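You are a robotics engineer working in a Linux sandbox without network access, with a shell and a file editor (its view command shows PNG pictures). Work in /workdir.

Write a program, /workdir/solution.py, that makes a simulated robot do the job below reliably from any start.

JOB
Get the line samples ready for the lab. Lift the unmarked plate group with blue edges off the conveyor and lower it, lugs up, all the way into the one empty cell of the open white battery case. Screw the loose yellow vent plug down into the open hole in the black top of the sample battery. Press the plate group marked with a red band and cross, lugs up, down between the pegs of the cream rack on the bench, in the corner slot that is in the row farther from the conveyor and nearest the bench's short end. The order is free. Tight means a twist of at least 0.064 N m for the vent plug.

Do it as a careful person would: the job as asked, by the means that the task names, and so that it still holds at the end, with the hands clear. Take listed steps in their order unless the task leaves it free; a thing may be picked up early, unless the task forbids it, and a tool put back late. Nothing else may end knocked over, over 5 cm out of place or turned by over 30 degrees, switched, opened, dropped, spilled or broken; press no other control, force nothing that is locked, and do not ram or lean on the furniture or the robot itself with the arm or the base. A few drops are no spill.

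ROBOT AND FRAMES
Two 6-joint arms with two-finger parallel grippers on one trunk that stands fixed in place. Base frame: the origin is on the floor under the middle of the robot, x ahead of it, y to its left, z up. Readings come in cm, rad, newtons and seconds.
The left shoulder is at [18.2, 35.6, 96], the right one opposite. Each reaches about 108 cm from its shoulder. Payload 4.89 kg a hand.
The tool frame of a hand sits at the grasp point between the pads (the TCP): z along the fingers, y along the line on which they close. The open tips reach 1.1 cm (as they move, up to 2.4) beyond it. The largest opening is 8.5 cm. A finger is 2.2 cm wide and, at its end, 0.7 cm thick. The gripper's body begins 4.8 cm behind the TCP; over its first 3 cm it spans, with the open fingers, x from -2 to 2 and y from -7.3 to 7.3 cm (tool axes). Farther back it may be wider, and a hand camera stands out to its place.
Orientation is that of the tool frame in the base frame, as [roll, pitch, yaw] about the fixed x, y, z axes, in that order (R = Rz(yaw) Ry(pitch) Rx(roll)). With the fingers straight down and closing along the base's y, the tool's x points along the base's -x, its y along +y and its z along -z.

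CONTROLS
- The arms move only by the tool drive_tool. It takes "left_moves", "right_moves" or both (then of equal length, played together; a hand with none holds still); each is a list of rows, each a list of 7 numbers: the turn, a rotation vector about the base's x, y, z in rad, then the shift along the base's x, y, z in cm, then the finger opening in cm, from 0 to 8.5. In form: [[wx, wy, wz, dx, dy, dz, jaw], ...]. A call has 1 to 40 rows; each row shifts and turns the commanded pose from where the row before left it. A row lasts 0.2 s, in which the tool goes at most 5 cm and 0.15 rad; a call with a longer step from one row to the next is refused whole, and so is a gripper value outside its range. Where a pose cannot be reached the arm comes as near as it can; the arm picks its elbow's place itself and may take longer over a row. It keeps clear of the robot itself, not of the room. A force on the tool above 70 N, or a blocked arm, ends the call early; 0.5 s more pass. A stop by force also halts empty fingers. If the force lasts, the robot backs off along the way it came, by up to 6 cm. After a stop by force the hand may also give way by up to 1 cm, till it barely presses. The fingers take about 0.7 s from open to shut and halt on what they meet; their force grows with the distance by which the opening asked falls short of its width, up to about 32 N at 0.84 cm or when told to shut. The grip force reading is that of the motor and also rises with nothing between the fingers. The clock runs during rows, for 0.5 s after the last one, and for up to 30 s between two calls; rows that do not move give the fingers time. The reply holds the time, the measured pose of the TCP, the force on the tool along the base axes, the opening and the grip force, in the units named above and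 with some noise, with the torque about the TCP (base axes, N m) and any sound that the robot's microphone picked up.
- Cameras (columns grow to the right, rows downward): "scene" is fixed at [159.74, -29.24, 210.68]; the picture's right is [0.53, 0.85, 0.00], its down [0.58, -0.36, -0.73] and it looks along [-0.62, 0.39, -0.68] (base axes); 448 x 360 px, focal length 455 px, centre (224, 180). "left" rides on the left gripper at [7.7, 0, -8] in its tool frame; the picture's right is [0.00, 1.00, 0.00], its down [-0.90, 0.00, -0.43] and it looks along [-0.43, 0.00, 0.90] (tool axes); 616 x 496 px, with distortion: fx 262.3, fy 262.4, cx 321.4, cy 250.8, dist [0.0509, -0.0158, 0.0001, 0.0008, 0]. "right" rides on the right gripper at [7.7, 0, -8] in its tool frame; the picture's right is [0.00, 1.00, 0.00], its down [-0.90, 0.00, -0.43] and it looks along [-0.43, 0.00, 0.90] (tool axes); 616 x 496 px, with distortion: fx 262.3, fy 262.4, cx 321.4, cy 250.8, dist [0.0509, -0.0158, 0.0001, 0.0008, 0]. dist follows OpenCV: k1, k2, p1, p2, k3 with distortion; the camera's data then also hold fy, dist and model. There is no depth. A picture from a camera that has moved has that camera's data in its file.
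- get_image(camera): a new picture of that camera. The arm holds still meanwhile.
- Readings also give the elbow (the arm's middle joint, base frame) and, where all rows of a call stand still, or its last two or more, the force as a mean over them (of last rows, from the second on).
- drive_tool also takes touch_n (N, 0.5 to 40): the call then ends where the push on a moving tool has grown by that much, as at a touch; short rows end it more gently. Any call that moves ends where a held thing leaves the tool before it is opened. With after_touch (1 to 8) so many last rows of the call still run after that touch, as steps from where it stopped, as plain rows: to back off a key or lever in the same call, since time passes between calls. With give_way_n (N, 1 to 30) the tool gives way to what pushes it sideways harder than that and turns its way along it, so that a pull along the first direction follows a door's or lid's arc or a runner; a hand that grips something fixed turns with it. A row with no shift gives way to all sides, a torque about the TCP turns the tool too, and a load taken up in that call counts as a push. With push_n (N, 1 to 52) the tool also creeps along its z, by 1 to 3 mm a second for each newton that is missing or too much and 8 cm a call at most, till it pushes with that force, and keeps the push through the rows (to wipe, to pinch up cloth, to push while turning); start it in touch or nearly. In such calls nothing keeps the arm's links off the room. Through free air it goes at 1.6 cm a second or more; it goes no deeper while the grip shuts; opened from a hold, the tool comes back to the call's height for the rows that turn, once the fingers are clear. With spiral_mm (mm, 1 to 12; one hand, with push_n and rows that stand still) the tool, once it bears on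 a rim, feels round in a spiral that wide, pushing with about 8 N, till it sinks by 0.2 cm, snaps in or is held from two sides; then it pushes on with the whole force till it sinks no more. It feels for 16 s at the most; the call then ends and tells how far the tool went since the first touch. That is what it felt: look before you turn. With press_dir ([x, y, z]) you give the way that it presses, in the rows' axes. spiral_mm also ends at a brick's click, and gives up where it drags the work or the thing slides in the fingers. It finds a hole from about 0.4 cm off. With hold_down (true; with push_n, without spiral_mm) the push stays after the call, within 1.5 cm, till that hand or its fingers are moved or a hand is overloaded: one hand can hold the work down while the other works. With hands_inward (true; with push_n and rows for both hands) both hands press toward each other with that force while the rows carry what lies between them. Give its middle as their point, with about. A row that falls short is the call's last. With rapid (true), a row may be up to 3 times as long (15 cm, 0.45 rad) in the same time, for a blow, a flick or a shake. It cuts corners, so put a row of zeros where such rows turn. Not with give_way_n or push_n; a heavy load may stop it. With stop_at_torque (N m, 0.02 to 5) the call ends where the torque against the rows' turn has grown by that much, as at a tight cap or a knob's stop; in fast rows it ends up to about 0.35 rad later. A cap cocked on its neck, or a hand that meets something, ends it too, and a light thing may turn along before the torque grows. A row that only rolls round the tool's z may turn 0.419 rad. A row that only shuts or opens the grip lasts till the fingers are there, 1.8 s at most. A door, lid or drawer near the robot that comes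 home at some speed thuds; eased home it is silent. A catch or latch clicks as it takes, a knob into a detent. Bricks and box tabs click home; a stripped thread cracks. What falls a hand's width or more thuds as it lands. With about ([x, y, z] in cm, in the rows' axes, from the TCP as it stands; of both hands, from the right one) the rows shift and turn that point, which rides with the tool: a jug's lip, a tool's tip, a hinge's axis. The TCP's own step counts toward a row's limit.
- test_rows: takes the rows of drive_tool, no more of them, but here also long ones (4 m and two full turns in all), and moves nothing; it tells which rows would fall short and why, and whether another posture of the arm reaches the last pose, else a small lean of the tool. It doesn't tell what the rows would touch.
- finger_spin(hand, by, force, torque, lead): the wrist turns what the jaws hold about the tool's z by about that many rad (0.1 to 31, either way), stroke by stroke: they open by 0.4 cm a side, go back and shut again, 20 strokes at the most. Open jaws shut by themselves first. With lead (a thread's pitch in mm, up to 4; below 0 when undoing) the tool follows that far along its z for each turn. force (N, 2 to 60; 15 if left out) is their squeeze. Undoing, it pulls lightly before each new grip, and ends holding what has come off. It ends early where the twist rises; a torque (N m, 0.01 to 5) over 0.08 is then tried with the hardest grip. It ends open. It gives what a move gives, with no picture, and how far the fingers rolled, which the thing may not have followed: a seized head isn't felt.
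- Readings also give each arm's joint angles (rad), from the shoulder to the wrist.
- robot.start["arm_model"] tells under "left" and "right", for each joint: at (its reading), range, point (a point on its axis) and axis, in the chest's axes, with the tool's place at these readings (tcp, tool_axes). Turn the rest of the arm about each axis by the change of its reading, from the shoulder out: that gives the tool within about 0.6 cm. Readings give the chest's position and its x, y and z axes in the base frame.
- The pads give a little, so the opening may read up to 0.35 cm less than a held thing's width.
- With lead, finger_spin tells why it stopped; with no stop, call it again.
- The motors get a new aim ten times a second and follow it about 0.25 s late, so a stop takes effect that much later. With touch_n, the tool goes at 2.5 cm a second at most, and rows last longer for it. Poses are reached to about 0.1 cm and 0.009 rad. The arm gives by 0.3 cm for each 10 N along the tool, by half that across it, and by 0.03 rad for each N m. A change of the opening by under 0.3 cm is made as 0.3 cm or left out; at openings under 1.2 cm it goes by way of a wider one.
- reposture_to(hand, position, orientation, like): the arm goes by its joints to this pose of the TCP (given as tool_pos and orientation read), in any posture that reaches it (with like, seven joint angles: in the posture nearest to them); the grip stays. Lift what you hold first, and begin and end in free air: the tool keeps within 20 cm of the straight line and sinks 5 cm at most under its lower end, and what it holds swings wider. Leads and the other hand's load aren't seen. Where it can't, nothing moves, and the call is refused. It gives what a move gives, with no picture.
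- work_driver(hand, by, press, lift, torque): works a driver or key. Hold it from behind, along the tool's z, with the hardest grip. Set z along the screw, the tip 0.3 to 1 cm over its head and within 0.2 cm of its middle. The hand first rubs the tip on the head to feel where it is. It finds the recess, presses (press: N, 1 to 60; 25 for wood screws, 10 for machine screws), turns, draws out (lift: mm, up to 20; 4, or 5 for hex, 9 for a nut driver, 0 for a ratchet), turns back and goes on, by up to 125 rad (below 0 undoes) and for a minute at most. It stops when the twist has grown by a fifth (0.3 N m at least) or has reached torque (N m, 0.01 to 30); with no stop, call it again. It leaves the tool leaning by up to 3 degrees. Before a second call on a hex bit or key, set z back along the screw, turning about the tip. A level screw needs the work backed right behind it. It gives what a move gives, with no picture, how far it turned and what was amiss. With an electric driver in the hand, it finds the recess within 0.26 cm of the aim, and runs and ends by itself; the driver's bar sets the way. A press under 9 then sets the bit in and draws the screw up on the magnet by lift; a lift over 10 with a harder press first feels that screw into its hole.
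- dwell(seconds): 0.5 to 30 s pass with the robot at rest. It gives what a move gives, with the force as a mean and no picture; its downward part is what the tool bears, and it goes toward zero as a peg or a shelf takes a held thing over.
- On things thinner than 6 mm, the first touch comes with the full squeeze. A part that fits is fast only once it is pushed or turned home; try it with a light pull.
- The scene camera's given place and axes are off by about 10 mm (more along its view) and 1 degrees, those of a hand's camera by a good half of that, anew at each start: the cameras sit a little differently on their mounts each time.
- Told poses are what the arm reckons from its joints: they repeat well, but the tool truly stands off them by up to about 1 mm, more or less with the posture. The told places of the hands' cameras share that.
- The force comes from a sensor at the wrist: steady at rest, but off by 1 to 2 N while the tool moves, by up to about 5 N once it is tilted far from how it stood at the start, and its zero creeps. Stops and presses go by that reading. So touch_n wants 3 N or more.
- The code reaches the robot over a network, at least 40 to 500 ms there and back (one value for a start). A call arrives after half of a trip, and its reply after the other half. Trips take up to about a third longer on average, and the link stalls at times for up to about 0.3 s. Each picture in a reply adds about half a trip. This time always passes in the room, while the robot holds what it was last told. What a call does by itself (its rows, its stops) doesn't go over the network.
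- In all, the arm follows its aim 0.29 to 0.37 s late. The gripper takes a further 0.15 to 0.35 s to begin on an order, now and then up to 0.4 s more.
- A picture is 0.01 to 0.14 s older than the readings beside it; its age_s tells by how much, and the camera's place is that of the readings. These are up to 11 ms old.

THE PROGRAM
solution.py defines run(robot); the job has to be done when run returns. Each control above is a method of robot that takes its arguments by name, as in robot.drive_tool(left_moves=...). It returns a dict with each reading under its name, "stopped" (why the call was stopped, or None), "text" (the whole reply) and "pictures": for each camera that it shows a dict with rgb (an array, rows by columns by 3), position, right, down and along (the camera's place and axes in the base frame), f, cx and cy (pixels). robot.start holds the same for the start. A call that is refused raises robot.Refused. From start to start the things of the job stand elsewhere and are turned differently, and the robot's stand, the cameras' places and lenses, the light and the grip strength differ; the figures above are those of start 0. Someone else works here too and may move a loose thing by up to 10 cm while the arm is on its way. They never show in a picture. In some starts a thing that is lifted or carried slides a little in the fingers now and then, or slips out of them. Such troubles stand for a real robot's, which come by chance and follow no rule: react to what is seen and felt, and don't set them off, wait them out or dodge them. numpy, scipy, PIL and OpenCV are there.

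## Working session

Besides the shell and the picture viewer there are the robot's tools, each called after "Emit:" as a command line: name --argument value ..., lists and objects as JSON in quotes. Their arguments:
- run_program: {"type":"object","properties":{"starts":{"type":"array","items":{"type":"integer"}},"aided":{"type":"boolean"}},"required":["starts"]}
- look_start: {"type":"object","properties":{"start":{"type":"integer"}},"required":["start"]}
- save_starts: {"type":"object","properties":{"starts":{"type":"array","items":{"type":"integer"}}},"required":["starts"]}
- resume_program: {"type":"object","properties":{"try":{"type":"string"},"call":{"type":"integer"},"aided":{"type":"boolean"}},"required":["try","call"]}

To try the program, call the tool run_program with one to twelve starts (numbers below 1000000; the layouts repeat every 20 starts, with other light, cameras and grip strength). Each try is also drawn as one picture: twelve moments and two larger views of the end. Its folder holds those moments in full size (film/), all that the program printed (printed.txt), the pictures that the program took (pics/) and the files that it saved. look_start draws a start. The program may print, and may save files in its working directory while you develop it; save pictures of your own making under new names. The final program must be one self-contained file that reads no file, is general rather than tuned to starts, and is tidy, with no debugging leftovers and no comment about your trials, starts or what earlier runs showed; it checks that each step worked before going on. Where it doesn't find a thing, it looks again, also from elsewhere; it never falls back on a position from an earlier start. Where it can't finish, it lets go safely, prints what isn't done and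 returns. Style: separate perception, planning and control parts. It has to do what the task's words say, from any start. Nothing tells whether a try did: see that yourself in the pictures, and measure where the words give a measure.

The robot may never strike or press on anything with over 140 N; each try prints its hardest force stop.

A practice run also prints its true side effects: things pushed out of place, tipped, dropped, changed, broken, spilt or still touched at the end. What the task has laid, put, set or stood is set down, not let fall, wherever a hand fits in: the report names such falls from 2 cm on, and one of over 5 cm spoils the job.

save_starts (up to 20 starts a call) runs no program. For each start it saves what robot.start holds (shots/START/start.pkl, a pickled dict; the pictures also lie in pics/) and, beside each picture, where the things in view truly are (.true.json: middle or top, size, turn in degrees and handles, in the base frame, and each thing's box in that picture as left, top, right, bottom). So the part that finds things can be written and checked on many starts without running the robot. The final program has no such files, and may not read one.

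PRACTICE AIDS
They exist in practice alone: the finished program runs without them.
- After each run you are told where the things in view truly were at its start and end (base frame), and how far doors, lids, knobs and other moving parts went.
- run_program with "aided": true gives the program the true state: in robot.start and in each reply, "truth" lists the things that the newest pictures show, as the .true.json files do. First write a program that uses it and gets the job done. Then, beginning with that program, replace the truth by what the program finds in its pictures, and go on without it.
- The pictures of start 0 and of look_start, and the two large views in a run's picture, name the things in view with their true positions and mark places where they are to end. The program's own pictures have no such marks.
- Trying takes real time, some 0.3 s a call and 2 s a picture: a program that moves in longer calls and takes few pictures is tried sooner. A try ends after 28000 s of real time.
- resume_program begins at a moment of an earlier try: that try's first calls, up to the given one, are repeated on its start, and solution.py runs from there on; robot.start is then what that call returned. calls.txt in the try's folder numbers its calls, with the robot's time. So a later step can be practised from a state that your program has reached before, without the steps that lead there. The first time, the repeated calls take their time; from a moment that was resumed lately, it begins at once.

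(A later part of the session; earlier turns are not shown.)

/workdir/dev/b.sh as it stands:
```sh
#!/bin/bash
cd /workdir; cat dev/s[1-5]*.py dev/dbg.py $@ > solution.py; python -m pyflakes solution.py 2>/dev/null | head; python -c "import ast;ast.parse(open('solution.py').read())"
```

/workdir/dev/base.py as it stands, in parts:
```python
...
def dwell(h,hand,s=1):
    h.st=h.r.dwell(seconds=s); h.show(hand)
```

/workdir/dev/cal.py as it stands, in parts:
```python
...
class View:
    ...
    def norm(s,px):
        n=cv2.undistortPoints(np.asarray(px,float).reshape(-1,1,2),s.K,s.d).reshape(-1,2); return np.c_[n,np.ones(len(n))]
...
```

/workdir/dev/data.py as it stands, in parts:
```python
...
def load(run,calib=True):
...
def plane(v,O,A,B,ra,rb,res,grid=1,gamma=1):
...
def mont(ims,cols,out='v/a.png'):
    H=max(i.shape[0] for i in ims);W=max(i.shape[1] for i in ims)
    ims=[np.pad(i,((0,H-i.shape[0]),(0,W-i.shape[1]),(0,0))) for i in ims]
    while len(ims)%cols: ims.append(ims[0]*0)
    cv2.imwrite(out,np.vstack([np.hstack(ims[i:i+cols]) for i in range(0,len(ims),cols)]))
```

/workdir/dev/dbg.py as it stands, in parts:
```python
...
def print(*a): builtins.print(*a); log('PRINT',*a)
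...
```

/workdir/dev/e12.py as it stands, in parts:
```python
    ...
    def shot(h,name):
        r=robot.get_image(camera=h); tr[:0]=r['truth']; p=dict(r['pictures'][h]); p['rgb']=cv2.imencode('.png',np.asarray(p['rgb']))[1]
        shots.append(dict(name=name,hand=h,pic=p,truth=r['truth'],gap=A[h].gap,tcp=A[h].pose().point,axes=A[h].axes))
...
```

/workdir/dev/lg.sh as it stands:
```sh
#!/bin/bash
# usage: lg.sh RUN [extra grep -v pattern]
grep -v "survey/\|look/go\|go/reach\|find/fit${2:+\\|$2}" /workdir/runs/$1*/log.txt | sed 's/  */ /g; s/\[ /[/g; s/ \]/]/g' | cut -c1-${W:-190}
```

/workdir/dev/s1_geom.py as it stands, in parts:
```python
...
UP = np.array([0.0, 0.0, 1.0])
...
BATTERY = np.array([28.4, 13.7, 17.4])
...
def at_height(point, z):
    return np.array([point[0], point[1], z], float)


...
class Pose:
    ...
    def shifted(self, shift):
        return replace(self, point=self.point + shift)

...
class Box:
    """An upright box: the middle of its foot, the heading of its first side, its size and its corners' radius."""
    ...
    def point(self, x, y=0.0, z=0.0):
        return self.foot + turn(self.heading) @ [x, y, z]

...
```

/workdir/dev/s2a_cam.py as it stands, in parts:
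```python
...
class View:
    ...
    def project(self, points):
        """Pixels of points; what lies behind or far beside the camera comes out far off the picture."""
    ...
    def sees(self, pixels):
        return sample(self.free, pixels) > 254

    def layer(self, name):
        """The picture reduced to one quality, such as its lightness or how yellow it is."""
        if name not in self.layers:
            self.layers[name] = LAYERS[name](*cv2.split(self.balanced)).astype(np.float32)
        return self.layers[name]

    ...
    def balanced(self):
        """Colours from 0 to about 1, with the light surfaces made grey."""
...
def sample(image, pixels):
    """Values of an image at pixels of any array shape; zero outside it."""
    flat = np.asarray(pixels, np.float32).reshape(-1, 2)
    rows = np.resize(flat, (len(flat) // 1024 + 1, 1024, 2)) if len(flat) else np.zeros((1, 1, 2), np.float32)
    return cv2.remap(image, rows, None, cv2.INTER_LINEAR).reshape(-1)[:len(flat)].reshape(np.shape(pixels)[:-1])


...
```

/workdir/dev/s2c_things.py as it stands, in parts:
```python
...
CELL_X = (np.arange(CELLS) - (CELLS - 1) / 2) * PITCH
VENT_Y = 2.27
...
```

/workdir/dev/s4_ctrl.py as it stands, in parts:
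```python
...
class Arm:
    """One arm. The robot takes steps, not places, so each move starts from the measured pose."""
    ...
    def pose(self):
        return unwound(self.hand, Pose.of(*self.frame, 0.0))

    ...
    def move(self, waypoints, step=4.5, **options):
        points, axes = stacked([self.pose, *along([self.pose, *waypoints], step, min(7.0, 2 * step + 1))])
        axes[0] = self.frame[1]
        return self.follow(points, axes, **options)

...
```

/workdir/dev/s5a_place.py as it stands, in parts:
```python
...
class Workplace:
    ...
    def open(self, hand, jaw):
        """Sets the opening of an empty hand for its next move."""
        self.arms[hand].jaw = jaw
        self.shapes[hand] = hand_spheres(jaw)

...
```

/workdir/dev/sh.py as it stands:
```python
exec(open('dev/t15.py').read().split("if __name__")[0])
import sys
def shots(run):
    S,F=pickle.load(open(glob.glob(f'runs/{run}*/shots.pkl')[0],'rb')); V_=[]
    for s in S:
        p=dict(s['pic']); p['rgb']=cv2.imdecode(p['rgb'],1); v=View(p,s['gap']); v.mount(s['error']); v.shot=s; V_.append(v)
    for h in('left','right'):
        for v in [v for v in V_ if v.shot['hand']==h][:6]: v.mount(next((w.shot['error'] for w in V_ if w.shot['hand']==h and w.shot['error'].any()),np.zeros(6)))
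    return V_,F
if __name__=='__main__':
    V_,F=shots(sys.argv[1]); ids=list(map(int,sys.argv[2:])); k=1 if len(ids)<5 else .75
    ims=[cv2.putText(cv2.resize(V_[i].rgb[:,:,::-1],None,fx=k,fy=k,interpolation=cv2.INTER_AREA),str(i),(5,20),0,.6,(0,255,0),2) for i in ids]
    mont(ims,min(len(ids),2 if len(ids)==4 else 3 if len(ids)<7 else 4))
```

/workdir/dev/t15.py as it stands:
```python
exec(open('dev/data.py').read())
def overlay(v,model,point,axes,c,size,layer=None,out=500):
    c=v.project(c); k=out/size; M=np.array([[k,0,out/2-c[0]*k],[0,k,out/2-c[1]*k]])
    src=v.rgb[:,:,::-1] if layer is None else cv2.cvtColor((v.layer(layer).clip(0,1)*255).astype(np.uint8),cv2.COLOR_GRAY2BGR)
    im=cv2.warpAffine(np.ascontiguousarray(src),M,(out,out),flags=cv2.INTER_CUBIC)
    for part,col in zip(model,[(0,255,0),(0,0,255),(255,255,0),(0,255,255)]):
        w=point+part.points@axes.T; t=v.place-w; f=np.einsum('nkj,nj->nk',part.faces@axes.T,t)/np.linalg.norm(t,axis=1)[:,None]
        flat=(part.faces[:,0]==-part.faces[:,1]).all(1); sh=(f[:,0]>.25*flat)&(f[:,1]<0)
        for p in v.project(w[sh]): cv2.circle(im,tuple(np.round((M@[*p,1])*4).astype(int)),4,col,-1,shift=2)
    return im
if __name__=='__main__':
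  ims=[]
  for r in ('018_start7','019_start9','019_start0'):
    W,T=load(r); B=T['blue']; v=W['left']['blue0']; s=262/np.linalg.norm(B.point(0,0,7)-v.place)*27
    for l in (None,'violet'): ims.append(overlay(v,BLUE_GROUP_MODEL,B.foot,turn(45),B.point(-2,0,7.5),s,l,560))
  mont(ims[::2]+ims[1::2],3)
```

```bash
cd /workdir; echo == 1; dev/lg.sh 021_start1/../021_start1 screw/ 2>/dev/null | head -0; sed -i 's#/workdir/runs/$1\*/log.txt#/workdir/runs/$1/log.txt#' dev/lg.sh; dev/lg.sh 021_start1 'screw/\|PRINT.*no place' | head -70
```

```text
== 1
 fit refit/fit [12, 13] [97.9 -2.02 90.] 45.4 pitch -0.0 moved [-0.06 0.04 0.] 0.58/0.47/325 
 fit is_done [12, 13] [82.58 -1.15 88.88] 45.4 pitch -0.0 moved [0.1 0.26 -1.92] 0.05/0.00/312 
 fit refit/fit [14, 15] [43.51 -1.62 90.] 45.8 pitch -0.0 moved [-0.02 0.06 0.] 0.71/0.61/277 ERR red-cross [-0.01 0.12 0.05] 0.8 tilt 0
 fit refit/fit [16] [43.58 -1.67 90.] 44.7 pitch -0.0 moved [0.02 -0.08 0.] 0.66/0.66/136 ERR red-cross [0.01 0.04 0.05] -0.3 tilt 0
#38 82 r work/take/move [43.26 -1.83 101.97] 46/20.2 F [0.6 -0.4 1.3] T [0.02 0.13 0.04] g 7.0 0.1 {'touch_n': 6} 
#39 84 r work/take/grip [43.28 -1.85 102.02] 46/20.2 F [3. -1.6 1.4] T [-0.04 0.12 0.06] g 3.8 23.3 
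#40 87 r work/lift/move [43.27 -1.83 111.98] 46/19.8 F [0.7 0.1 -11.] T [-0.06 0.12 0.] g 3.8 24.5 
 fit work/measure_hold [17] [82.76 -1.28 98.56] 45.7 pitch -0.4 moved [0.2 0.03 -0.05] 0.81/0.57/204 ERR red-cross [0.08 0.03 0.01] 0.7 tilt 0
 fit refit/fit [17] [97.74 -1.94 90.] 45.5 pitch -0.0 moved [-0.06 0.16 0.] 0.55/0.46/110 
#43 94 r enter/reach/move [82.43 -1.67 108.45] 45/19.7 F [1.2 -0.9 -11.] T [0.07 0.23 0.08] g 3.8 23.7 
#44 95 r work/enter/feel [82.45 -1.69 108.41] 45/19.7 F [1.1 -0.2 -11.6] T [-0.01 0.18 0.05] g 3.8 23.8 
#45 98 r work/enter/shift [82.44 -1.69 105.45] 45/19.7 F [0.7 -0.9 -10.6] T [0.06 0.16 0.06] g 3.8 23.8 {'touch_n': 4} 
#46 100 r work/shift [82.45 -1.69 102.82] 45/19.8 F [1.2 0.7 -6.3] T [0.17 0.07 0.09] g 3.8 24.0 {'touch_n': 20} TOUCH
#47 103 r work/let_go/grip [82.43 -1.74 102.82] 45/19.7 F [0.5 -0.8 1.7] T [0.08 0.12 0.05] g 5.96 0.0 
#48 105 r let_go/back_off/move [82.39 -1.67 111.45] 45/19.3 F [0.7 -0.9 0.7] T [0.11 0.12 0.04] g 5.96 0.0 
#49 107 r recover/let_go/grip [82.39 -1.66 111.43] 45/19.3 F [0.7 -0.8 0.9] T [0.09 0.12 0.03] g 7.08 0.0 
#50 108 r recover/let_go/grip [82.39 -1.66 111.43] 45/19.3 F [0.6 -0.9 0.8] T [0.11 0.11 0.03] g 7.08 0.1 
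#51 110 r recover/let_go/grip [82.39 -1.66 111.43] 45/19.3 F [0.5 -0.8 0.8] T [0.09 0.1 0.02] g 7.08 0.1 
#52 111 r recover/let_go/grip [82.39 -1.65 111.43] 45/19.3 F [0.6 -0.9 1.] T [0.1 0.1 0.04] g 7.08 0.0 
#53 113 r recover/let_go/grip [82.39 -1.65 111.43] 45/19.3 F [0.4 -1.1 0.9] T [0.12 0.08 0.03] g 7.08 0.0 
 fit refit/fit [18, 19] [70.93 -23.1 90.] 178.9 pitch -0.0 moved [-0.04 0.12 0.] 0.62/0.55/421 ERR dry sampl [-0.03 0. 0.05] -0.1 tilt 0
 fit is_done [18, 19] [82.24 -25.59 107.4] 0.0 pitch -0.0 moved [0. 0. 0.] 0.00/0.00/48 
 fit refit/fit [20, 21] [62.94 -4.87 90.] 0.0 pitch -0.0 moved [0. 0. 0.] 0.89/0.89/48 ERR vent plug [0.04 0.13 0.] -45.0 tilt 0
 fit refit/fit [22] [62.92 -4.89 90.] 0.0 pitch -0.0 moved [-0.02 -0.02 0.] 0.89/0.89/24 ERR vent plug [0.02 0.11 0.] -45.0 tilt 0
#64 127 r work/take/move [63. -4.85 97.65] 83/0.1 F [1.4 0. 1.3] T [0.04 0.15 -0.02] g 4.68 0.0 {'touch_n': 6} TOUCH
PRINT Trying to screw the vent plug into the sample battery: the fingers met something on their way to the loose vent plug.
#65 129 r recover/let_go/grip [63. -4.85 97.66] 83/0.0 F [0.8 -0.2 1.] T [0.05 0.1 0.] g 4.68 0.0 
#66 130 r let_go/back_off/move [62.96 -4.88 98.58] 83/0.3 F [0.5 0. -0.2] T [-0.03 0.06 0.02] g 4.68 0.0 
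 fit refit/fit [23, 24] [70.93 -23.08 90.] 178.9 pitch -0.0 moved [-0. -0.02 0.] 0.62/0.55/417 ERR dry sampl [-0.03 -0.02 0.05] -0.1 tilt 0
 fit is_done [23, 24] [82.24 -25.57 107.4] 0.0 pitch -0.0 moved [0. 0. 0.] 0.00/0.00/48 
 fit refit/fit [25, 26] [62.94 -4.89 90.] 0.0 pitch -0.0 moved [0. -0.02 0.] 0.89/0.89/48 ERR vent plug [0.04 0.11 0.] -45.0 tilt 0
 fit refit/fit [27] [62.9 -4.91 90.] 0.0 pitch -0.0 moved [-0.04 -0.02 0.] 0.90/0.90/24 ERR vent plug [-0. 0.09 0.] -45.0 tilt 0
#77 148 r work/take/move [62.88 -4.89 92.62] 73/-0.0 F [0.7 -0.3 0.3] T [0.03 0.09 0.01] g 4.68 0.0 {'touch_n': 6} 
#78 150 r work/take/grip [62.88 -4.89 92.62] 73/-0.0 F [0.6 -0.4 0.6] T [0.04 0.07 0.02] g 2.64 23.9 
#79 154 r work/lift/move [62.91 -4.93 113.64] 73/0.2 F [0.2 -0.5 0.3] T [0.06 0.04 0.01] g 2.64 23.7 
 fit refit/fit [28] [71.03 -23.11 90.] 178.7 pitch -0.0 moved [-0.1 0.02 0.] 0.53/0.17/102 ERR dry sampl [-0.13 0. 0.05] -0.3 tilt 0
PRINT Trying to screw the vent plug into the sample battery: the sample battery does not show where it stood.
#83 169 r recover/put_back/move [62.89 -4.9 94.03] 73/0.1 F [0.7 -0.6 0.6] T [0.08 0.08 0.] g 2.64 23.6 {'touch_n': 10} 
#84 171 r recover/put_back/move [62.92 -4.86 92.59] 73/0.1 F [0.3 -0.5 1.2] T [0.06 0.07 0.02] g 2.64 23.6 {'touch_n': 10} TOUCH
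#85 173 r put_back/let_go/grip [62.92 -4.86 92.6] 73/0.1 F [0.7 -0.6 0.5] T [0.06 0.11 0.03] g 4.68 0.1 
#86 177 r let_go/back_off/move [62.9 -4.87 113.6] 73/-0.3 F [0.7 0.2 0.] T [-0.05 0.1 -0.01] g 4.68 0.1 
 fit refit/fit [29, 30] [70.93 -23.06 90.] 178.7 pitch -0.0 moved [-0. -0.02 0.] 0.60/0.54/418 ERR dry sampl [-0.03 -0.04 0.05] -0.3 tilt 0
 fit is_done [29, 30] [82.23 -25.59 107.4] 0.0 pitch -0.0 moved [0. 0. 0.] 0.00/0.00/48 
 fit refit/fit [31, 32] [62.9 -4.85 90.] 0.0 pitch -0.0 moved [-0.04 0.04 0.] 0.90/0.90/48 ERR vent plug [-0. 0.05 0.] 44.0 tilt 0
 fit refit/fit [33] [62.9 -4.95 90.] 0.0 pitch -0.0 moved [0. -0.1 0.] 0.89/0.89/24 ERR vent plug [-0. -0.05 0.] 44.0 tilt 0
#97 194 r work/take/move [62.94 -4.92 92.63] 73/-0.2 F [0.7 -0.4 0.] T [0.06 0.1 0.01] g 4.68 0.1 {'touch_n': 6} 
#98 196 r work/take/grip [62.94 -4.92 92.63] 73/-0.2 F [0.5 -0.3 0.] T [0.06 0.07 0.01] g 2.64 23.5 
#99 201 r work/lift/move [62.89 -4.93 113.61] 73/0.0 F [0.6 -0.8 -0.2] T [0.1 0.06 0.] g 2.64 23.3 
 fit refit/fit [34] [71.01 -23.15 90.] 178.8 pitch -0.0 moved [-0.08 0.08 0.] 0.52/0.20/101 ERR dry sampl [-0.11 0.04 0.05] -0.2 tilt 0
 fit work [34] [82.11 -25.71 110.86] 47.2 pitch -0.3 moved [-0.15 -0.01 0.] 0.90/0.90/12 ERR vent plug [-0.15 -0.01 -0.04] 27.2 tilt 1
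#102 205 r work/reach/move [82.24 -25.54 111.54] 47/-0.2 F [0.5 -0.6 1.2] T [0.08 0.08 0.03] g 2.64 23.7 
#103 208 r work/shift [82.24 -25.52 110.35] 47/-0.2 F [-0.2 -0.1 0.5] T [0.02 -0.04 0.01] g 2.64 23.9 {'touch_n': 4} TOUCH
#105 214 r work/screw [82.25 -25.54 110.29] -23/-0.2 F [0.4 -0.3 -2.7] T [0.03 0.14 0.03] g 2.64 24.0 
#109 222 r work/screw [82.26 -25.5 110.4] 47/-0.2 F [0.8 -0.3 -0.2] T [0.03 0.08 0.] g 3.68 0.1 
#111 228 r work/screw [82.28 -25.52 110.33] -23/-0.2 F [0.7 -0.3 0.5] T [0.03 0.09 0.02] g 2.68 21.7 
#115 237 r work/screw [82.27 -25.51 110.36] 47/-0.2 F [1.1 -0.3 0.2] T [0.03 0.14 0.01] g 3.72 0.1 
#117 244 r work/screw [82.28 -25.53 110.29] -23/-0.3 F [-0.4 -0.7 -1.9] T [0.1 0.12 0.03] g 2.68 21.3 
#121 253 r work/screw [82.24 -25.52 110.38] 47/-0.4 F [0.7 -0.8 0.3] T [0.1 0.07 0.01] g 3.72 0.0 
#123 259 r work/screw [82.25 -25.52 110.33] -22/-0.4 F [-0.7 0.1 1.2] T [0.14 0.17 0.3] g 2.68 23.2 
#127 268 r work/screw [82.25 -25.53 110.35] 47/-0.3 F [0.5 -0.4 0.3] T [0.04 0.07 0.02] g 3.68 0.0 
#129 274 r work/screw [82.24 -25.52 110.35] -23/-0.3 F [1. 0.6 0.9] T [-0.02 0.07 0.31] g 2.68 21.3 
#133 279 r work/let_go/grip [82.24 -25.54 110.34] -23/0.1 F [0.2 -0.4 0.4] T [0.05 0.05 0.01] g 3.68 0.0 
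#134 281 r let_go/back_off/move [82.22 -25.55 114.35] -23/-0.3 F [0.6 -0.6 0.4] T [0.09 0.07 0.] g 3.68 0.0 
 fit refit/fit [35, 36] [70.89 -23.06 90.] 178.9 pitch -0.0 moved [0.04 -0. 0.] 0.70/0.65/402 ERR dry sampl [0.01 -0.04 0.05] -0.1 tilt 0
 fit is_done [35, 36] [81.76 -25.52 108.06] 0.0 pitch -0.0 moved [-0.44 0.03 0.66] 0.80/0.80/40 ERR vent plug [-0.54 -0.02 0.66] -20.0 tilt 0
 fit refit/fit [37, 38] [69.81 14.38 90.] 45.1 pitch -0.0 moved [-0.08 0.08 0.] 0.67/0.53/506 ERR empty bat [-0.08 -0.24 0.] 0.1 tilt 0
 tex 0.197 tex 0.135 tex 0.130 tex 0.009 tex 0.061 tex infPRINT Trying to lower the blue-edged plate group into the case: the pictures do not show all cells of the case.
#143 293 l recover/let_go/grip [37.94 54.91 129.96] -0/0.1 F [0.7 0.7 0.3] T [-0.11 0.1 0.] g 7.04 0.0 
 fit refit/fit [39, 40] [69.73 14.44 90.] 45.0 pitch -0.0 moved [-0.02 0.1 0.] 0.75/0.71/506 ERR empty bat [-0.1 -0.13 0.] 0.0 tilt 0
 tex 0.199 tex 0.138 tex 0.109 tex 0.009 tex 0.047 tex infPRINT Trying to lower the blue-edged plate group into the case: the pictures do not show all cells of the case.
```

```bash
cd /workdir; echo == 4; grep -B6 -A8 'left the tool' runs/021_start4/log.txt | sed 's/  */ /g' | cut -c1-200 | head -24; echo == 12;  dev/lg.sh 021_start12 'screw/\|PRINT.*no place' | tail -52
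```

```text
== 4
 fit refit/fit [14, 15] [42.11 4.61 90. ] 45.6 pitch -0.0 moved [0.04 0.04 0. ] 0.72/0.64/287 ERR red-cross [0.08 0.08 0.05] 0.6 tilt 0
#36 92 r go/reach/move [ 42.34 4.88 109.99] 46/-20.0 F [ 0.8 0.9 -0.3] T [-0.12 0.12 -0.01] g 7.04 0.0 
 fit refit/fit [16] [42.12 4.57 90. ] 44.9 pitch -0.0 moved [-0.02 -0.04 0. ] 0.77/0.32/74 ERR red-cross [0.06 0.04 0.05] -0.1 tilt 0
#38 97 r work/take/move [ 42.38 4.77 102.05] 46/-20.1 F [ 0.6 1. -0.2] T [-0.14 0.1 -0.01] g 7.0 0.1 {'touch_n': 6} 
#39 99 r work/take/grip [ 42.34 4.8 102.05] 45/-20.1 F [-0.4 2.2 -0.1] T [-0.22 0.14 -0.01] g 3.8 25.7 
#40 102 r work/lift/move [ 42.28 4.75 111.96] 46/-20.1 F [ 0.9 0.8 -13.1] T [-0.11 0.13 -0.03] g 3.8 26.1 
#41 106 r go/reach/move [ 58.58 1.17 118.79] -34/-19.8 F [-0.5 0.5 -1. ] T [-0.02 -0.03 -0.01] g 0.0 17.6 stopped in row 14 (right hand): the held thing left the tool; the commanded pose is now th hea
PRINT Trying to press the red-marked plate group into the rack: the right hand stopped in row 14 (right hand): the held thing left the tool; the commanded pose is now the measured one.
#42 109 r recover/let_go/grip [ 58.6 1.2 118.8] -34/-19.7 F [-0.4 0.1 -1. ] T [ 0.02 -0.01 -0.02] g 7.0 0.0 
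#43 111 r go/reach/move [ 81.04 -1.36 110.39] -2/9.6 F [-0.3 -0.2 -0.3] T [ 0.04 -0.06 -0.01] g 7.0 0.1 
#45 115 r go/reach/move [ 81.7 -2.62 110.31] 53/10.4 F [-0.4 -0.6 -0.6] T [ 0.12 -0.08 -0.02] g 7.0 0.2 
 fit refit/fit [17, 18] [97.85 -1.96 90. ] 45.5 pitch -0.0 moved [ 0.02 -0. 0. ] 0.55/0.34/269 
 fit is_done [17, 18] [83.46 -1.47 90.52] 45.5 pitch -0.0 moved [ 0.5 -0.65 -0.28] 0.05/0.00/306 
#47 119 r go/reach/move [ 42.04 4.57 114.57] 117/9.6 F [ 0.5 0. -0.5] T [0.02 0.07 0.01] g 7.0 0.2 
#49 122 r go/reach/move [ 42.16 4.58 114.57] 52/10.6 F [-0.2 -0.3 -0.3] T [ 0.06 -0.04 -0.01] g 7.0 0.1 
 fit refit/fit [19, 20] [40.5 4.77 90. ] 47.4 pitch -0.0 moved [-0.98 1.29 0. ] 0.05/0.00/313 
== 12
 fit refit/fit [40, 41] [66.46 -8.46 90.] 0.0 pitch -0.0 moved [0.02 0. 0.] 0.92/0.92/48 ERR vent plug [-0.04 0.04 0.] -45.0 tilt 0
 fit refit/fit [42] [66.44 -8.5 90.] 0.0 pitch -0.0 moved [-0.02 -0.04 0.] 0.90/0.90/24 ERR vent plug [-0.06 -0. 0.] -45.0 tilt 0
#116 217 r work/take/move [66.47 -8.46 92.74] 59/5.3 F [1.4 -1.8 1.8] T [0.23 0.11 -0.1] g 4.68 0.0 {'touch_n': 6} 
#117 219 r work/take/grip [66.46 -8.53 92.73] 59/5.2 F [0.9 -1.3 0.8] T [0.14 0.1 -0.06] g 2.68 26.8 
#118 224 r work/lift/move [66.37 -8.51 113.74] 59/4.6 F [0. -0.4 -0.5] T [0.08 0.02 -0.01] g 2.68 26.8 
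 fit refit/fit [43] [81.54 -40.09 90.] 135.1 pitch -0.0 moved [-0.12 -0.02 0.] 0.55/0.34/96 ERR dry sampl [-0.09 0.03 0.05] 0.1 tilt 0
 fit work [43] [87.88 -49.65 111.11] 27.3 pitch -0.3 moved [-0.19 -0.03 0.26] 0.83/0.83/14 ERR vent plug [-0.22 0.06 0.11] 10.3 tilt 1
#121 230 r work/reach/move [87.96 -49.63 111.6] 27/4.8 F [0.3 -0.3 0.8] T [0.05 0.08 0.02] g 2.68 27.7 
#122 233 r work/shift [88.01 -49.57 110.25] 27/4.8 F [-0.5 0.4 1.2] T [-0.02 0. 0.01] g 2.68 26.9 {'touch_n': 4} TOUCH
#124 239 r work/screw [88.02 -49.62 110.16] -43/4.9 F [1.5 3.4 -1.2] T [-0.01 0.14 0.03] g 2.68 26.7 
#128 248 r work/screw [87.96 -49.66 110.28] 27/4.8 F [0.1 -0.3 0.1] T [0.04 0.04 0.01] g 3.69 0.1 
#130 256 r work/screw [87.97 -49.58 110.19] -43/4.6 F [-1.5 3.9 0.4] T [0.11 -0.04 0.02] g 2.65 27.0 
#134 265 r work/screw [87.96 -49.62 110.24] 27/5.1 F [-0.3 0. 0.4] T [0.02 -0.02 0.] g 3.69 0.0 
#136 271 r work/screw [87.97 -49.56 110.15] -43/4.7 F [-3.8 4.7 0.7] T [0.22 -0.13 0.04] g 2.68 22.1 
#140 280 r work/screw [87.98 -49.61 110.21] 27/5.0 F [-0.2 -0.2 0.4] T [0.02 -0.01 0.] g 3.69 0.0 
#142 286 r work/screw [88.02 -49.65 110.19] -42/4.9 F [0.9 3. 0.6] T [0.05 -0.01 0.24] g 2.68 21.7 
#146 296 r work/screw [87.96 -49.62 110.24] 27/4.9 F [0.1 -0.2 0.3] T [0.05 0.02 0.01] g 3.69 0.1 
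#148 302 r work/screw [87.99 -49.62 110.24] -42/4.7 F [0.3 3.2 0.2] T [0.07 -0.08 0.25] g 2.68 26.5 
#152 308 r work/let_go/grip [88. -49.6 110.25] -43/4.8 F [-0.6 -0.4 0.4] T [0.06 -0.06 0.01] g 3.69 0.1 
#153 310 r let_go/back_off/move [87.99 -49.75 114.29] -43/4.9 F [-0.6 0.2 -0.1] T [-0.01 -0.08 0.01] g 3.69 0.0 
 fit refit/fit [44, 45] [81.44 -40.02 90.] 135.3 pitch -0.0 moved [0. 0. 0.] 0.63/0.57/365 ERR dry sampl [-0.04 -0.02 0.05] 0.3 tilt 0
 fit is_done [44, 45] [87.95 -49.44 107.49] 0.0 pitch -0.0 moved [0.03 0.17 0.09] 0.59/0.60/41 ERR vent plug [-0.05 0.16 0.09] -16.0 tilt 0
 fit refit/fit [46, 47] [72.37 10.03 90.] 45.0 pitch -0.0 moved [-0.16 -0.1 0.] 0.78/0.70/499 ERR empty bat [-0.14 -0.1 0.] 0.0 tilt 0
 fit refit/fit [48, 49] [111.04 50.69 92.] 45.3 pitch -0.0 moved [-0.04 0. 0.] 0.83/0.80/298 ERR plate gro [0.09 0.03 0.05] 0.3 tilt 0
 fit refit/fit [50] [111.08 50.56 92.] 44.6 pitch -0.0 moved [-0.06 -0.12 0.] 0.89/0.85/136 ERR plate gro [0.03 -0.09 0.05] -0.4 tilt 0
#169 336 l within_reach/take/move [107.12 46.83 104.43] 45/58.3 F [1.4 0.1 1.3] T [-0.08 0.19 0.03] g 7.05 0.1 {'touch_n': 6} 
#170 338 l within_reach/take/grip [107.14 46.78 104.43] 45/58.3 F [-0.5 -0.9 1.1] T [-0.16 0.2 0.22] g 3.8 26.4 
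#171 342 l work/within_reach/move [103.38 42.96 104.79] 45/47.5 F [4.8 1.9 1.3] T [0.13 0.17 0.11] g 3.8 27.0 {'touch_n': 30} 
#172 344 l within_reach/let_go/grip [103.37 42.94 104.79] 45/47.3 F [1.6 -0.8 1.] T [0.03 0.2 0.14] g 7.07 0.2 
#173 346 l let_go/back_off/move [101.28 40.81 108.41] 45/46.8 F [1.7 -0.6 0.1] T [0.11 0.17 0.13] g 7.07 0.1 
 fit refit/fit [51, 52] [107.1 46.73 92.] 45.4 pitch -0.0 moved [-0.2 0. 0.] 0.83/0.82/298 ERR plate gro [0.09 -0.06 0.05] -0.6 tilt 0
 fit refit/fit [53] [107.13 46.7 92.] 45.1 pitch -0.0 moved [0. -0.04 0.] 0.87/0.83/118 ERR plate gro [0.09 -0.1 0.05] -0.9 tilt 0
#180 355 l work/take/move [106.57 46.12 105.15] 46/51.9 F [1.5 -0.4 0.9] T [-0.02 0.18 0.09] g 7.07 0.0 {'touch_n': 6} 
#181 357 l work/take/grip [106.53 46.11 105.22] 45/52.1 F [0.4 0.3 1.5] T [-0.07 0.27 0.13] g 3.8 26.5 
#182 363 l work/lift/move [99.23 38.59 122.21] 45/52.0 F [1.9 0.1 -11.6] T [-0.08 0.26 0.08] g 3.8 26.5 
 fit line_up/measure_hold [54, 55, 56] [74.12 11.5 109.44] -45.4 pitch -1.4 moved [0.16 -0.01 0.35] 0.51/0.47/316 ERR plate gro [0.02 0.01 1.98] 0.6 tilt 2
 fit refit/fit [54, 55] [72.37 10.09 90.] 45.1 pitch -0.0 moved [0.04 0.04 0.] 0.83/0.78/348 ERR empty bat [-0.1 -0.06 0.] 0.1 tilt 0
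#189 377 l enter/reach/move [73.46 12.18 119.69] -45/50.9 F [-0.3 -0.1 -10.2] T [0.29 0.22 0.09] g 3.8 26.7 
#190 378 l work/enter/feel [73.48 12.2 119.68] -45/50.8 F [-0.5 -0.6 -10.3] T [0.33 0.14 0.16] g 3.8 26.4 
#191 381 l work/enter/shift [73.5 12.12 116.73] -45/50.8 F [0. -0.1 -10.1] T [0.29 0.25 0.07] g 3.8 26.3 {'touch_n': 4} 
#192 385 l work/shift [73.5 12.14 108.79] -45/50.8 F [0.1 0.3 -10.4] T [0.26 0.19 0.06] g 3.8 26.6 {'touch_n': 10} 
 fit hand_over/measure_hold [57, 58] [74.26 11.4 95.16] -45.0 pitch -2.3 moved [0.33 0.02 -0.86] 0.39/0.31/75 ERR plate gro [0.14 -0.03 1.2] 0.0 tilt 1
PRINT Trying to lower the blue-edged plate group into the case: the blue-edged plate group does not show in the hand as it should.
#196 391 l recover/back_off/move [72.73 11.12 121.74] -47/48.3 F [-13.5 -5.4 -4.7] T [0.35 -0.05 -0.28] g 1.48 26.9 stopped in row 12 (left hand): the held thing left the tool; the commanded
PRINT Getting clear: the left hand stopped in row 12 (left hand): the held thing left the tool; the commanded pose is now the measured one.
 fit refit/fit [59, 60] [72.41 10.08 90.] 45.0 pitch -0.0 moved [0.06 0. 0.] 0.78/0.74/408 ERR empty bat [-0.08 -0.1 0.] 0.0 tilt 0
 tex 0.247 tex 0.184 tex 0.141 tex 0.083 tex 0.087 tex infPRINT Trying to lower the blue-edged plate group into the case: the pictures do not show all cells of the case.
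#202 403 l recover/let_go/grip [38.39 55.39 129.62] 1/0.2 F [-0.6 -0.8 -0.8] T [0.13 -0.08 -0.01] g 7.05 0.1 
 fit refit/fit [61, 62] [72.39 10.05 90.] 45.0 pitch -0.0 moved [-0.04 0. 0.] 0.76/0.71/409 ERR empty bat [-0.12 -0.1 0.] 0.0 tilt 0
#208 415 r is_done/feel_top/shift [76.81 8.3 108.04] 45/14.9 F [-0.5 -0.4 1.1] T [0.05 0.05 0.03] g 0.0 17.2 {'touch_n': 8} TOUCH
#209 417 r is_done/feel_top/shift [76.82 8.3 113.09] 45/14.9 F [-0.2 -0.1 -0.3] T [0.04 -0.03 0.] g 0.0 21.5 
PRINT Not done: press the red-marked plate group into the rack.
```

View /workdir/runs/021_start4/film.png

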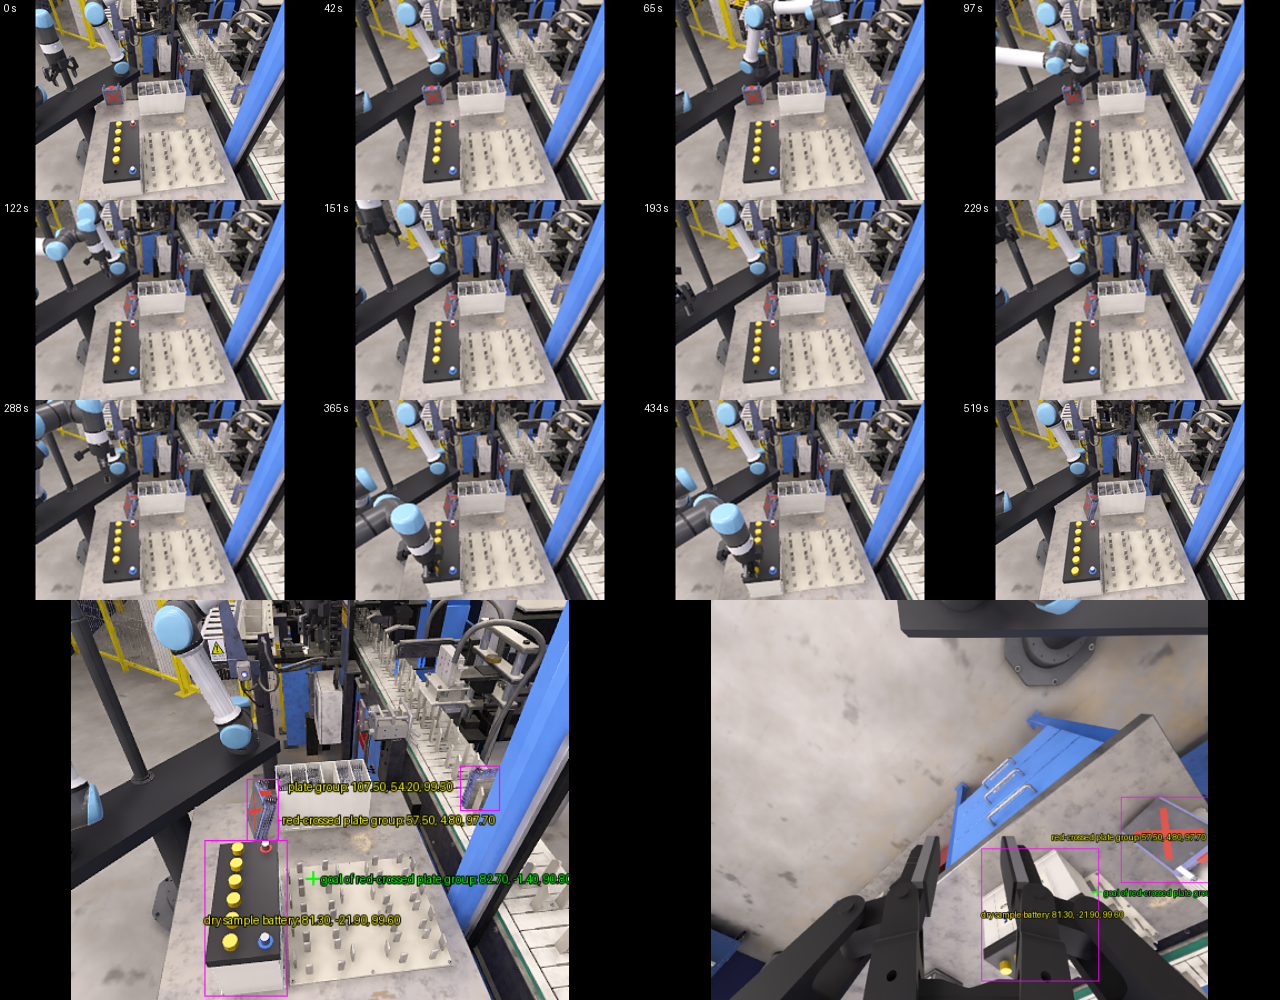

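```bash
cd /workdir; cat > dev/tr.py <<'E'
import pickle,sys,numpy as np
S,F=pickle.load(open(f'runs/{sys.argv[1]}/shots.pkl','rb')); last={}
for i,s in enumerate(S):
    for t in s['truth']:
        if t['name'] in('plate group','red-crossed plate group','empty battery case','dry sample battery','fourth rack slot') or (t['name']=='vent plug' and abs(t['centre'][2]-108.2)>.15):
            c=np.array(t.get('centre',t.get('top')))
            if t['name'] not in last or np.linalg.norm(last[t['name']]-c)>.15:
                if t['name'] in last: print(i,s['name'],t['name'],c,'yaw',t.get('yaw'),'tilt',t.get('tilt'),'tcp',s['frames']['left' if t['name']=='plate group' else 'right'][0])
                last[t['name']]=c
E
python dev/tr.py 021_start4; python dev/tr.py 021_start12; grep -h 'thud\|heard\|sound' runs/021_start4/log.txt | cut -c200-400; python dev/sh.py 021_start12 54 55 57 58
```

```text
17 is_done/locate/look red-crossed plate group [57.5  4.8 97.7] yaw -30.0 tilt 20 tcp [ 81.04  -1.36 110.39]
72 work vent plug [ 87.6 -31.6 111.9] yaw 13.0 tilt 0 tcp [ 87.62 -31.45 113.68]
17 work red-crossed plate group [ 86.2  -5.  105.5] yaw 45.0 tilt 0 tcp [ 85.98  -5.16 110.57]
18 is_done/locate/look red-crossed plate group [86.1 -4.9 98.3] yaw 45.0 tilt 0 tcp [ 81.39 -39.95 122.56]
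43 work vent plug [ 88.1 -49.6 111.8] yaw 17.0 tilt 1 tcp [ 88.02 -49.54 113.53]
51 within_reach/locate/look plate group [107.   46.7  99.5] yaw 46.0 tilt 0 tcp [101.14  45.74 114.22]
54 work/line_up/look plate group [ 74.   11.6 115. ] yaw -46.0 tilt 2 tcp [ 73.45  12.17 122.28]
57 work/hand_over plate group [ 74.   11.7 101.5] yaw -45.0 tilt 1 tcp [ 73.49  12.15 108.87]
59 is_done/locate/look plate group [74.  12.  97.9] yaw -45.0 tilt 0 tcp [ 38.39  55.39 129.62]
h heard: thud
```

View /workdir/v/a.png

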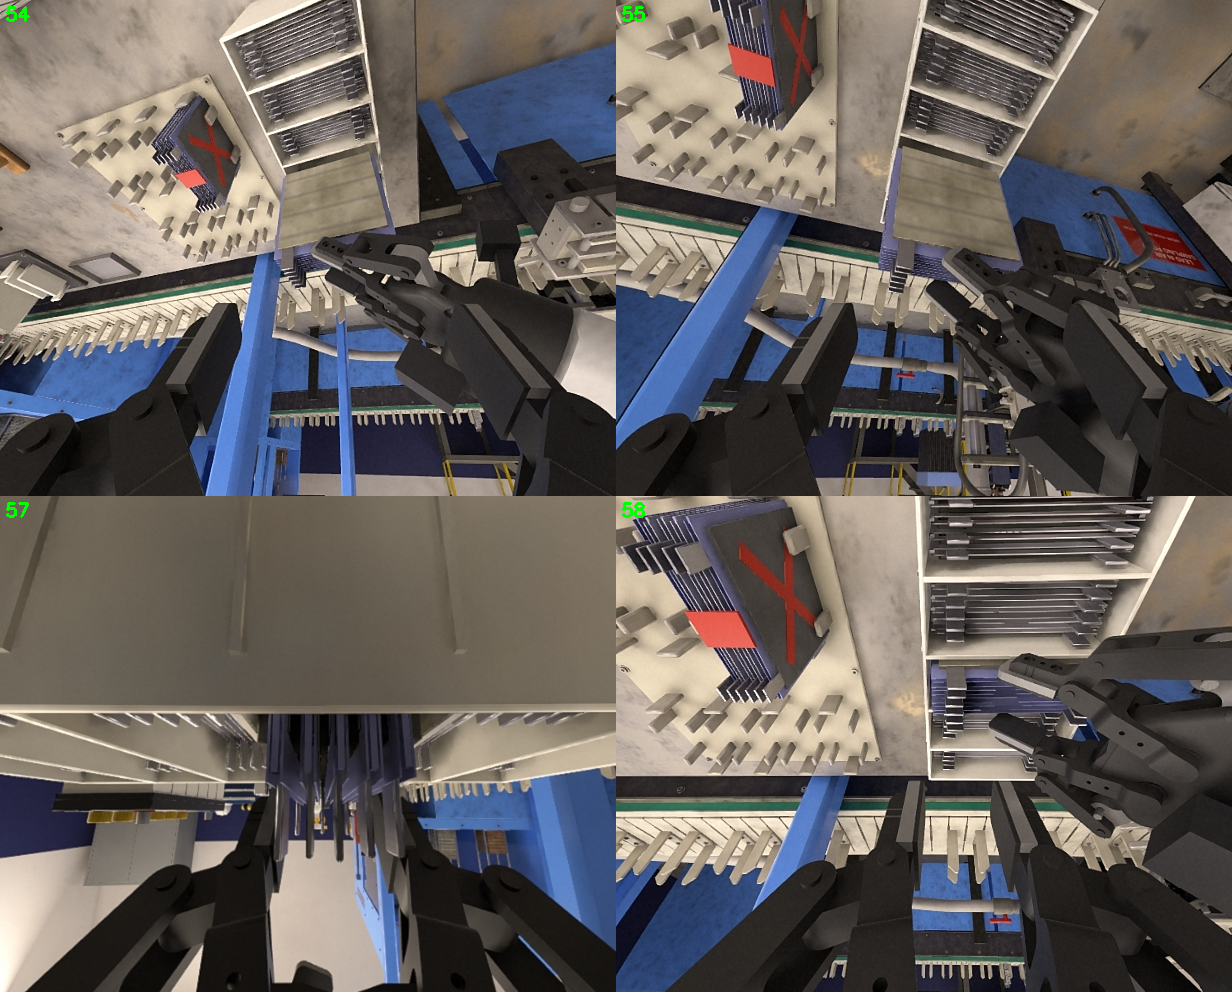

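```bash
cd /workdir; grep -B1 'fingers met' runs/021_start12/log.txt | grep -v PRINT | sed 's/  */ /g' | cut -c1-170; cat > dev/t28.py <<'E'
exec(open('dev/sh.py').read().split("if __name__=='__main__':\n    V_")[0])
V_,F=shots('021_start12'); ims=[]
for i in (54,55):
    v=V_[i]; p,R=v.shot['frames']['left']
    ims.append(plane(v,p,R[:,2],R[:,0],(-22,4),(-6,14),.04,gamma=.5))
V_,F=shots('021_start7')
ids=[i for i,v in enumerate(V_) if v.shot['name']=='is_done/locate/look'][2:4]
ims+=[V_[i].rgb[:,:,::-1] for i in ids]
b=[t for t in V_[ids[0]].shot['truth'] if t['name']=='dry sample battery'][0]; B=Box(at_height(b['centre'],90),b['yaw']+90,BATTERY)
for i in ids:
    for x in CELL_X:
        px=V_[i].project(B.point(x,VENT_Y,18.6)); print(i,V_[i].sees(px),sample(V_[i].layer('yellow'),px),V_[i].balanced[int(px[1])%496,int(px[0])%616])
mont(ims,2)
E
python dev/t28.py
```

```text
#64 134 r work/take/move [66.54 -8.45 97.13] 59/5.1 F [ 1.5 -1.1 -0.9] T [ 0.06 0.17 -0.08] g 4.68 0.0 {'touch_n': 6} TOUCH
--
#77 154 r work/take/move [66.54 -8.49 97.12] 59/5.1 F [ 1.7 -1.5 -1.7] T [ 0.08 0.19 -0.11] g 4.68 0.0 {'touch_n': 6} TOUCH
--
#90 175 r work/take/move [66.46 -8.44 97.19] 59/5.2 F [-0.2 -1. 2. ] T [0.17 0. 0.01] g 4.68 0.0 {'touch_n': 6} TOUCH
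--
#103 195 r work/take/move [66.49 -8.43 97.19] 59/5.1 F [-0.2 -1.2 1.1] T [0.19 0.01 0.02] g 4.68 0.1 {'touch_n': 6} TOUCH
18 True 0.0 [0.13 0.12 0.14]
18 True 1.0 [0.99 0.95 0.34]
18 True 0.7212503 [0.98 1.02 0.5 ]
18 True 0.42644668 [0.98 1.05 0.62]
18 True 0.48835373 [0.98 1.05 0.6 ]
18 True 0.59991086 [0.98 1.03 0.55]
19 True 0.0 [0.27 0.27 0.29]
19 True 0.3387776 [0.95 1.02 0.64]
19 True 0.38723895 [0.93 1.   0.61]
19 True 0.3798204 [0.94 1.   0.61]
19 True 0.12006418 [0.93 1.01 0.72]
19 True 0.19786827 [0.93 1.01 0.68]
```

View /workdir/v/a.png

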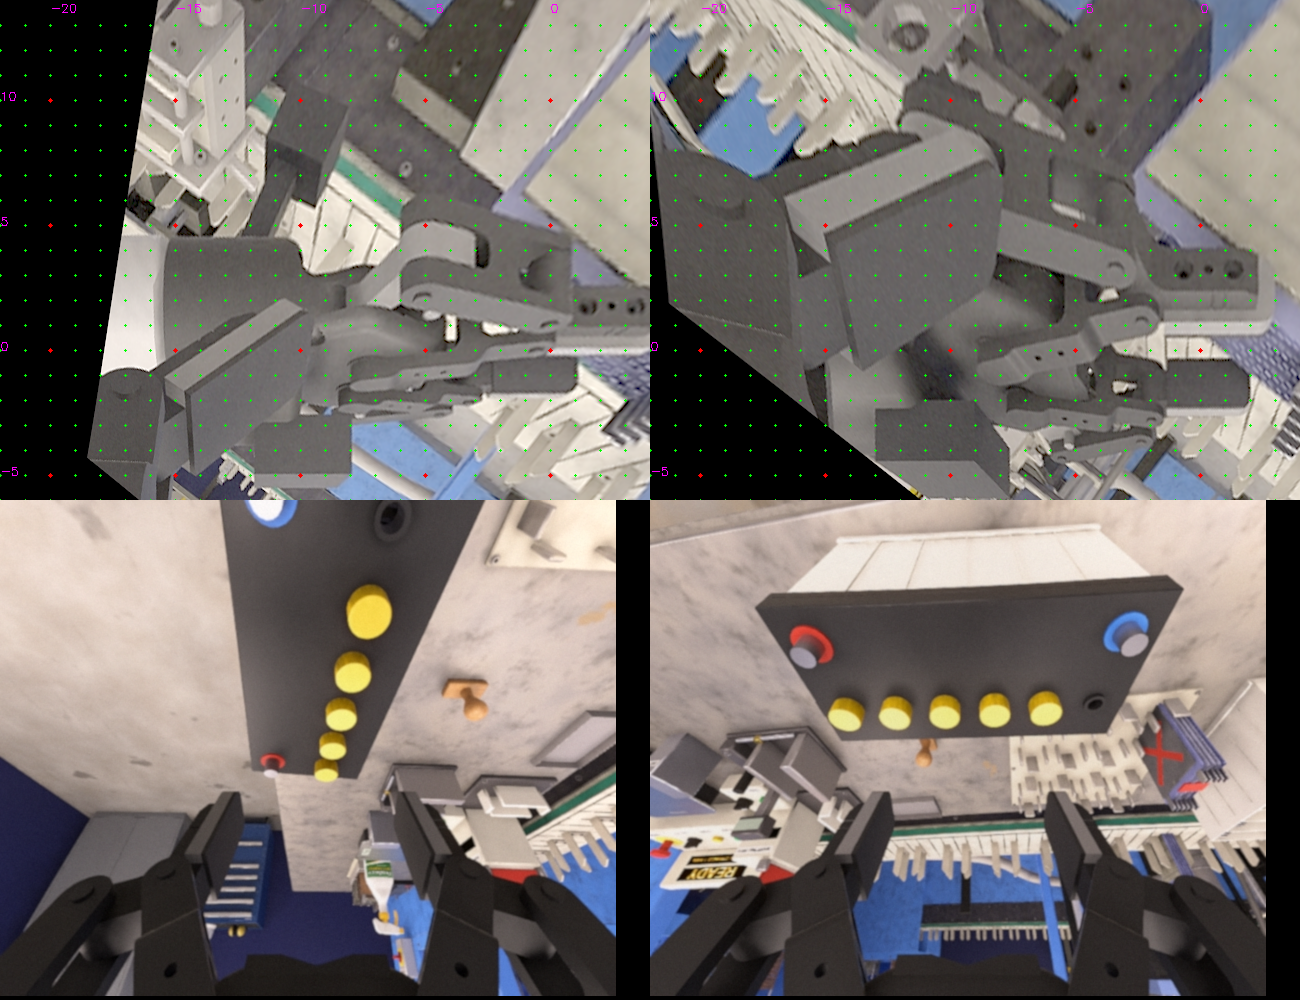

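```bash
cd /workdir; sed -n 60,66p runs/021_start12/calls.txt; cat > dev/x1.py <<'E'

def run(robot):
    r=dict(robot.start); print(list(r))
    r.update(robot.dwell(seconds=0.5)); a=Arm(robot,'right',r); a.jaw=4.7; P=a.pose; print(P)
    for k,(step,n) in enumerate(((1.0,6),(1.0,6),(0.5,6),(0.3,4),(1.0,10))):
        t=a.move([P.shifted(-3*UP)],step,touch_n=n); print(step,n,t,a.pose.point,r['stopped'])
        if k==0:
            for c in('scene','right'): robot.get_image(camera=c)
        a.move([P],1.0)
E
dev/b.sh dev/x1.py
```

```text
60 129.8 s drive_tool
61 129.9 s get_image
62 131.6 s drive_tool
63 131.7 s get_image
64 133.5 s drive_tool
65 135.0 s drive_tool
66 136.1 s drive_tool
```

Emit:
resume_program --try "021_start12" --call 63 --aided true

```text
start 12: the program ran to its end; ended at 148 s after 13 calls; force stops 0; side effects: none; picture: runs/022_start12/film.png
truly, at the start (base frame, cm): plate group middle [111.0, 50.6, 99.5], turned 45.0 degrees; dry sample battery middle [81.5, -40.0, 99.6], turned 45.0 degrees; red-crossed plate group middle [46.2, -6.1, 97.5], turned 45.0 degrees; fourth rack slot top [86.3, -5.0, 90.8], turned 45.0 degrees; white plate group middle [64.4, 2.2, 97.9], turned 135.0 degrees; white plate group middle [67.6, 5.4, 97.9], turned 135.0 degrees; white plate group middle [70.8, 8.6, 97.9], turned 135.0 degrees; empty battery case middle [72.4, 10.2, 98.0], turned 135.0 degrees
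truly, at the end (base frame, cm): plate group middle [111.0, 50.6, 99.5], turned 45.0 degrees; dry sample battery middle [81.5, -40.0, 99.6], turned 45.0 degrees; red-crossed plate group middle [86.1, -4.9, 98.3], turned 45.0 degrees; fourth rack slot top [86.3, -5.0, 90.8], turned 45.0 degrees; vent plug middle [66.5, -8.5, 90.8], turned 45.0 degrees; white plate group middle [64.4, 2.2, 97.9], turned 135.0 degrees; white plate group middle [67.6, 5.4, 97.9], turned 135.0 degrees; white plate group middle [70.8, 8.6, 97.9], turned 135.0 degrees; empty battery case middle [72.4, 10.2, 98.0], turned 135.0 degrees; white plate group middle [77.2, 15.0, 97.9], turned 135.0 degrees; top bench drawer middle [75.7, -17.6, 75.3], slid to 0.0 (shut 0.0, open 38.0); vent plug middle [71.8, -33.6, 108.2], turned 45.0 degrees; white plate group middle [80.4, 18.2, 97.9], turned 135.0 degrees; vent plug middle [75.0, -36.8, 108.2], turned 45.0 degrees; vent plug middle [78.3, -40.0, 108.2], turned 45.0 degrees; vent plug middle [81.5, -43.2, 108.2], turned 45.0 degrees
truly, parts that move: tamper foot slides from 0 (shut) to 28 (open) mm: -0 at the start, -0 to -0 on the way, -0 at the end; slat belt slides from 0 (shut) to 520 (open) mm: -0 at the start, -0 to -0 on the way, -0 at the end; top bench drawer slides from 0 (shut) to 380 (open) mm: 0 at the start, 0 to 0 on the way, 0 at the end; middle bench drawer slides from 0 (shut) to 380 (open) mm: 0 at the start, 0 to 0 on the way, 0 at the end
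['stopped', 'text', 'clock', 'left_tool_pos', 'left_orientation', 'left_contact_force', 'left_ft_torque', 'left_finger_gap', 'left_gripper_force', 'left_joint angles', 'left_elbow', 'right_tool_pos', 'right_orientation', 'right_contact_force', 'right_ft_torque', 'right_finger_gap', 'right_gripper_force', 'right_joint angles', 'right_elbow', 'chest position', 'chest axes', 'taken', 'truth', 'pictures', 'arm_model']
Pose(point=array([66.51, -8.48, 98.65]), heading=np.float64(59.07581395640747), tilt=4.870292309921871)
1.0 6 True [66.52 -8.49 97.2 ] stopped in row 3 (right hand): the force on the tool changed by as much as was asked; the commanded pose now lies on the row's line, as far along as the tool got
1.0 6 True [66.51 -8.5  97.23] stopped in row 3 (right hand): the force on the tool changed by as much as was asked; the commanded pose now lies on the row's line, as far along as the tool got
0.5 6 True [66.56 -8.45 97.12] stopped in row 6 (right hand): the force on the tool changed by as much as was asked; the commanded pose now lies on the row's line, as far along as the tool got
0.3 4 True [66.54 -8.48 97.23] stopped in row 8 (right hand): the force on the tool changed by as much as was asked; the commanded pose now lies on the row's line, as far along as the tool got
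1.0 10 False [66.51 -8.47 95.7 ] None
```

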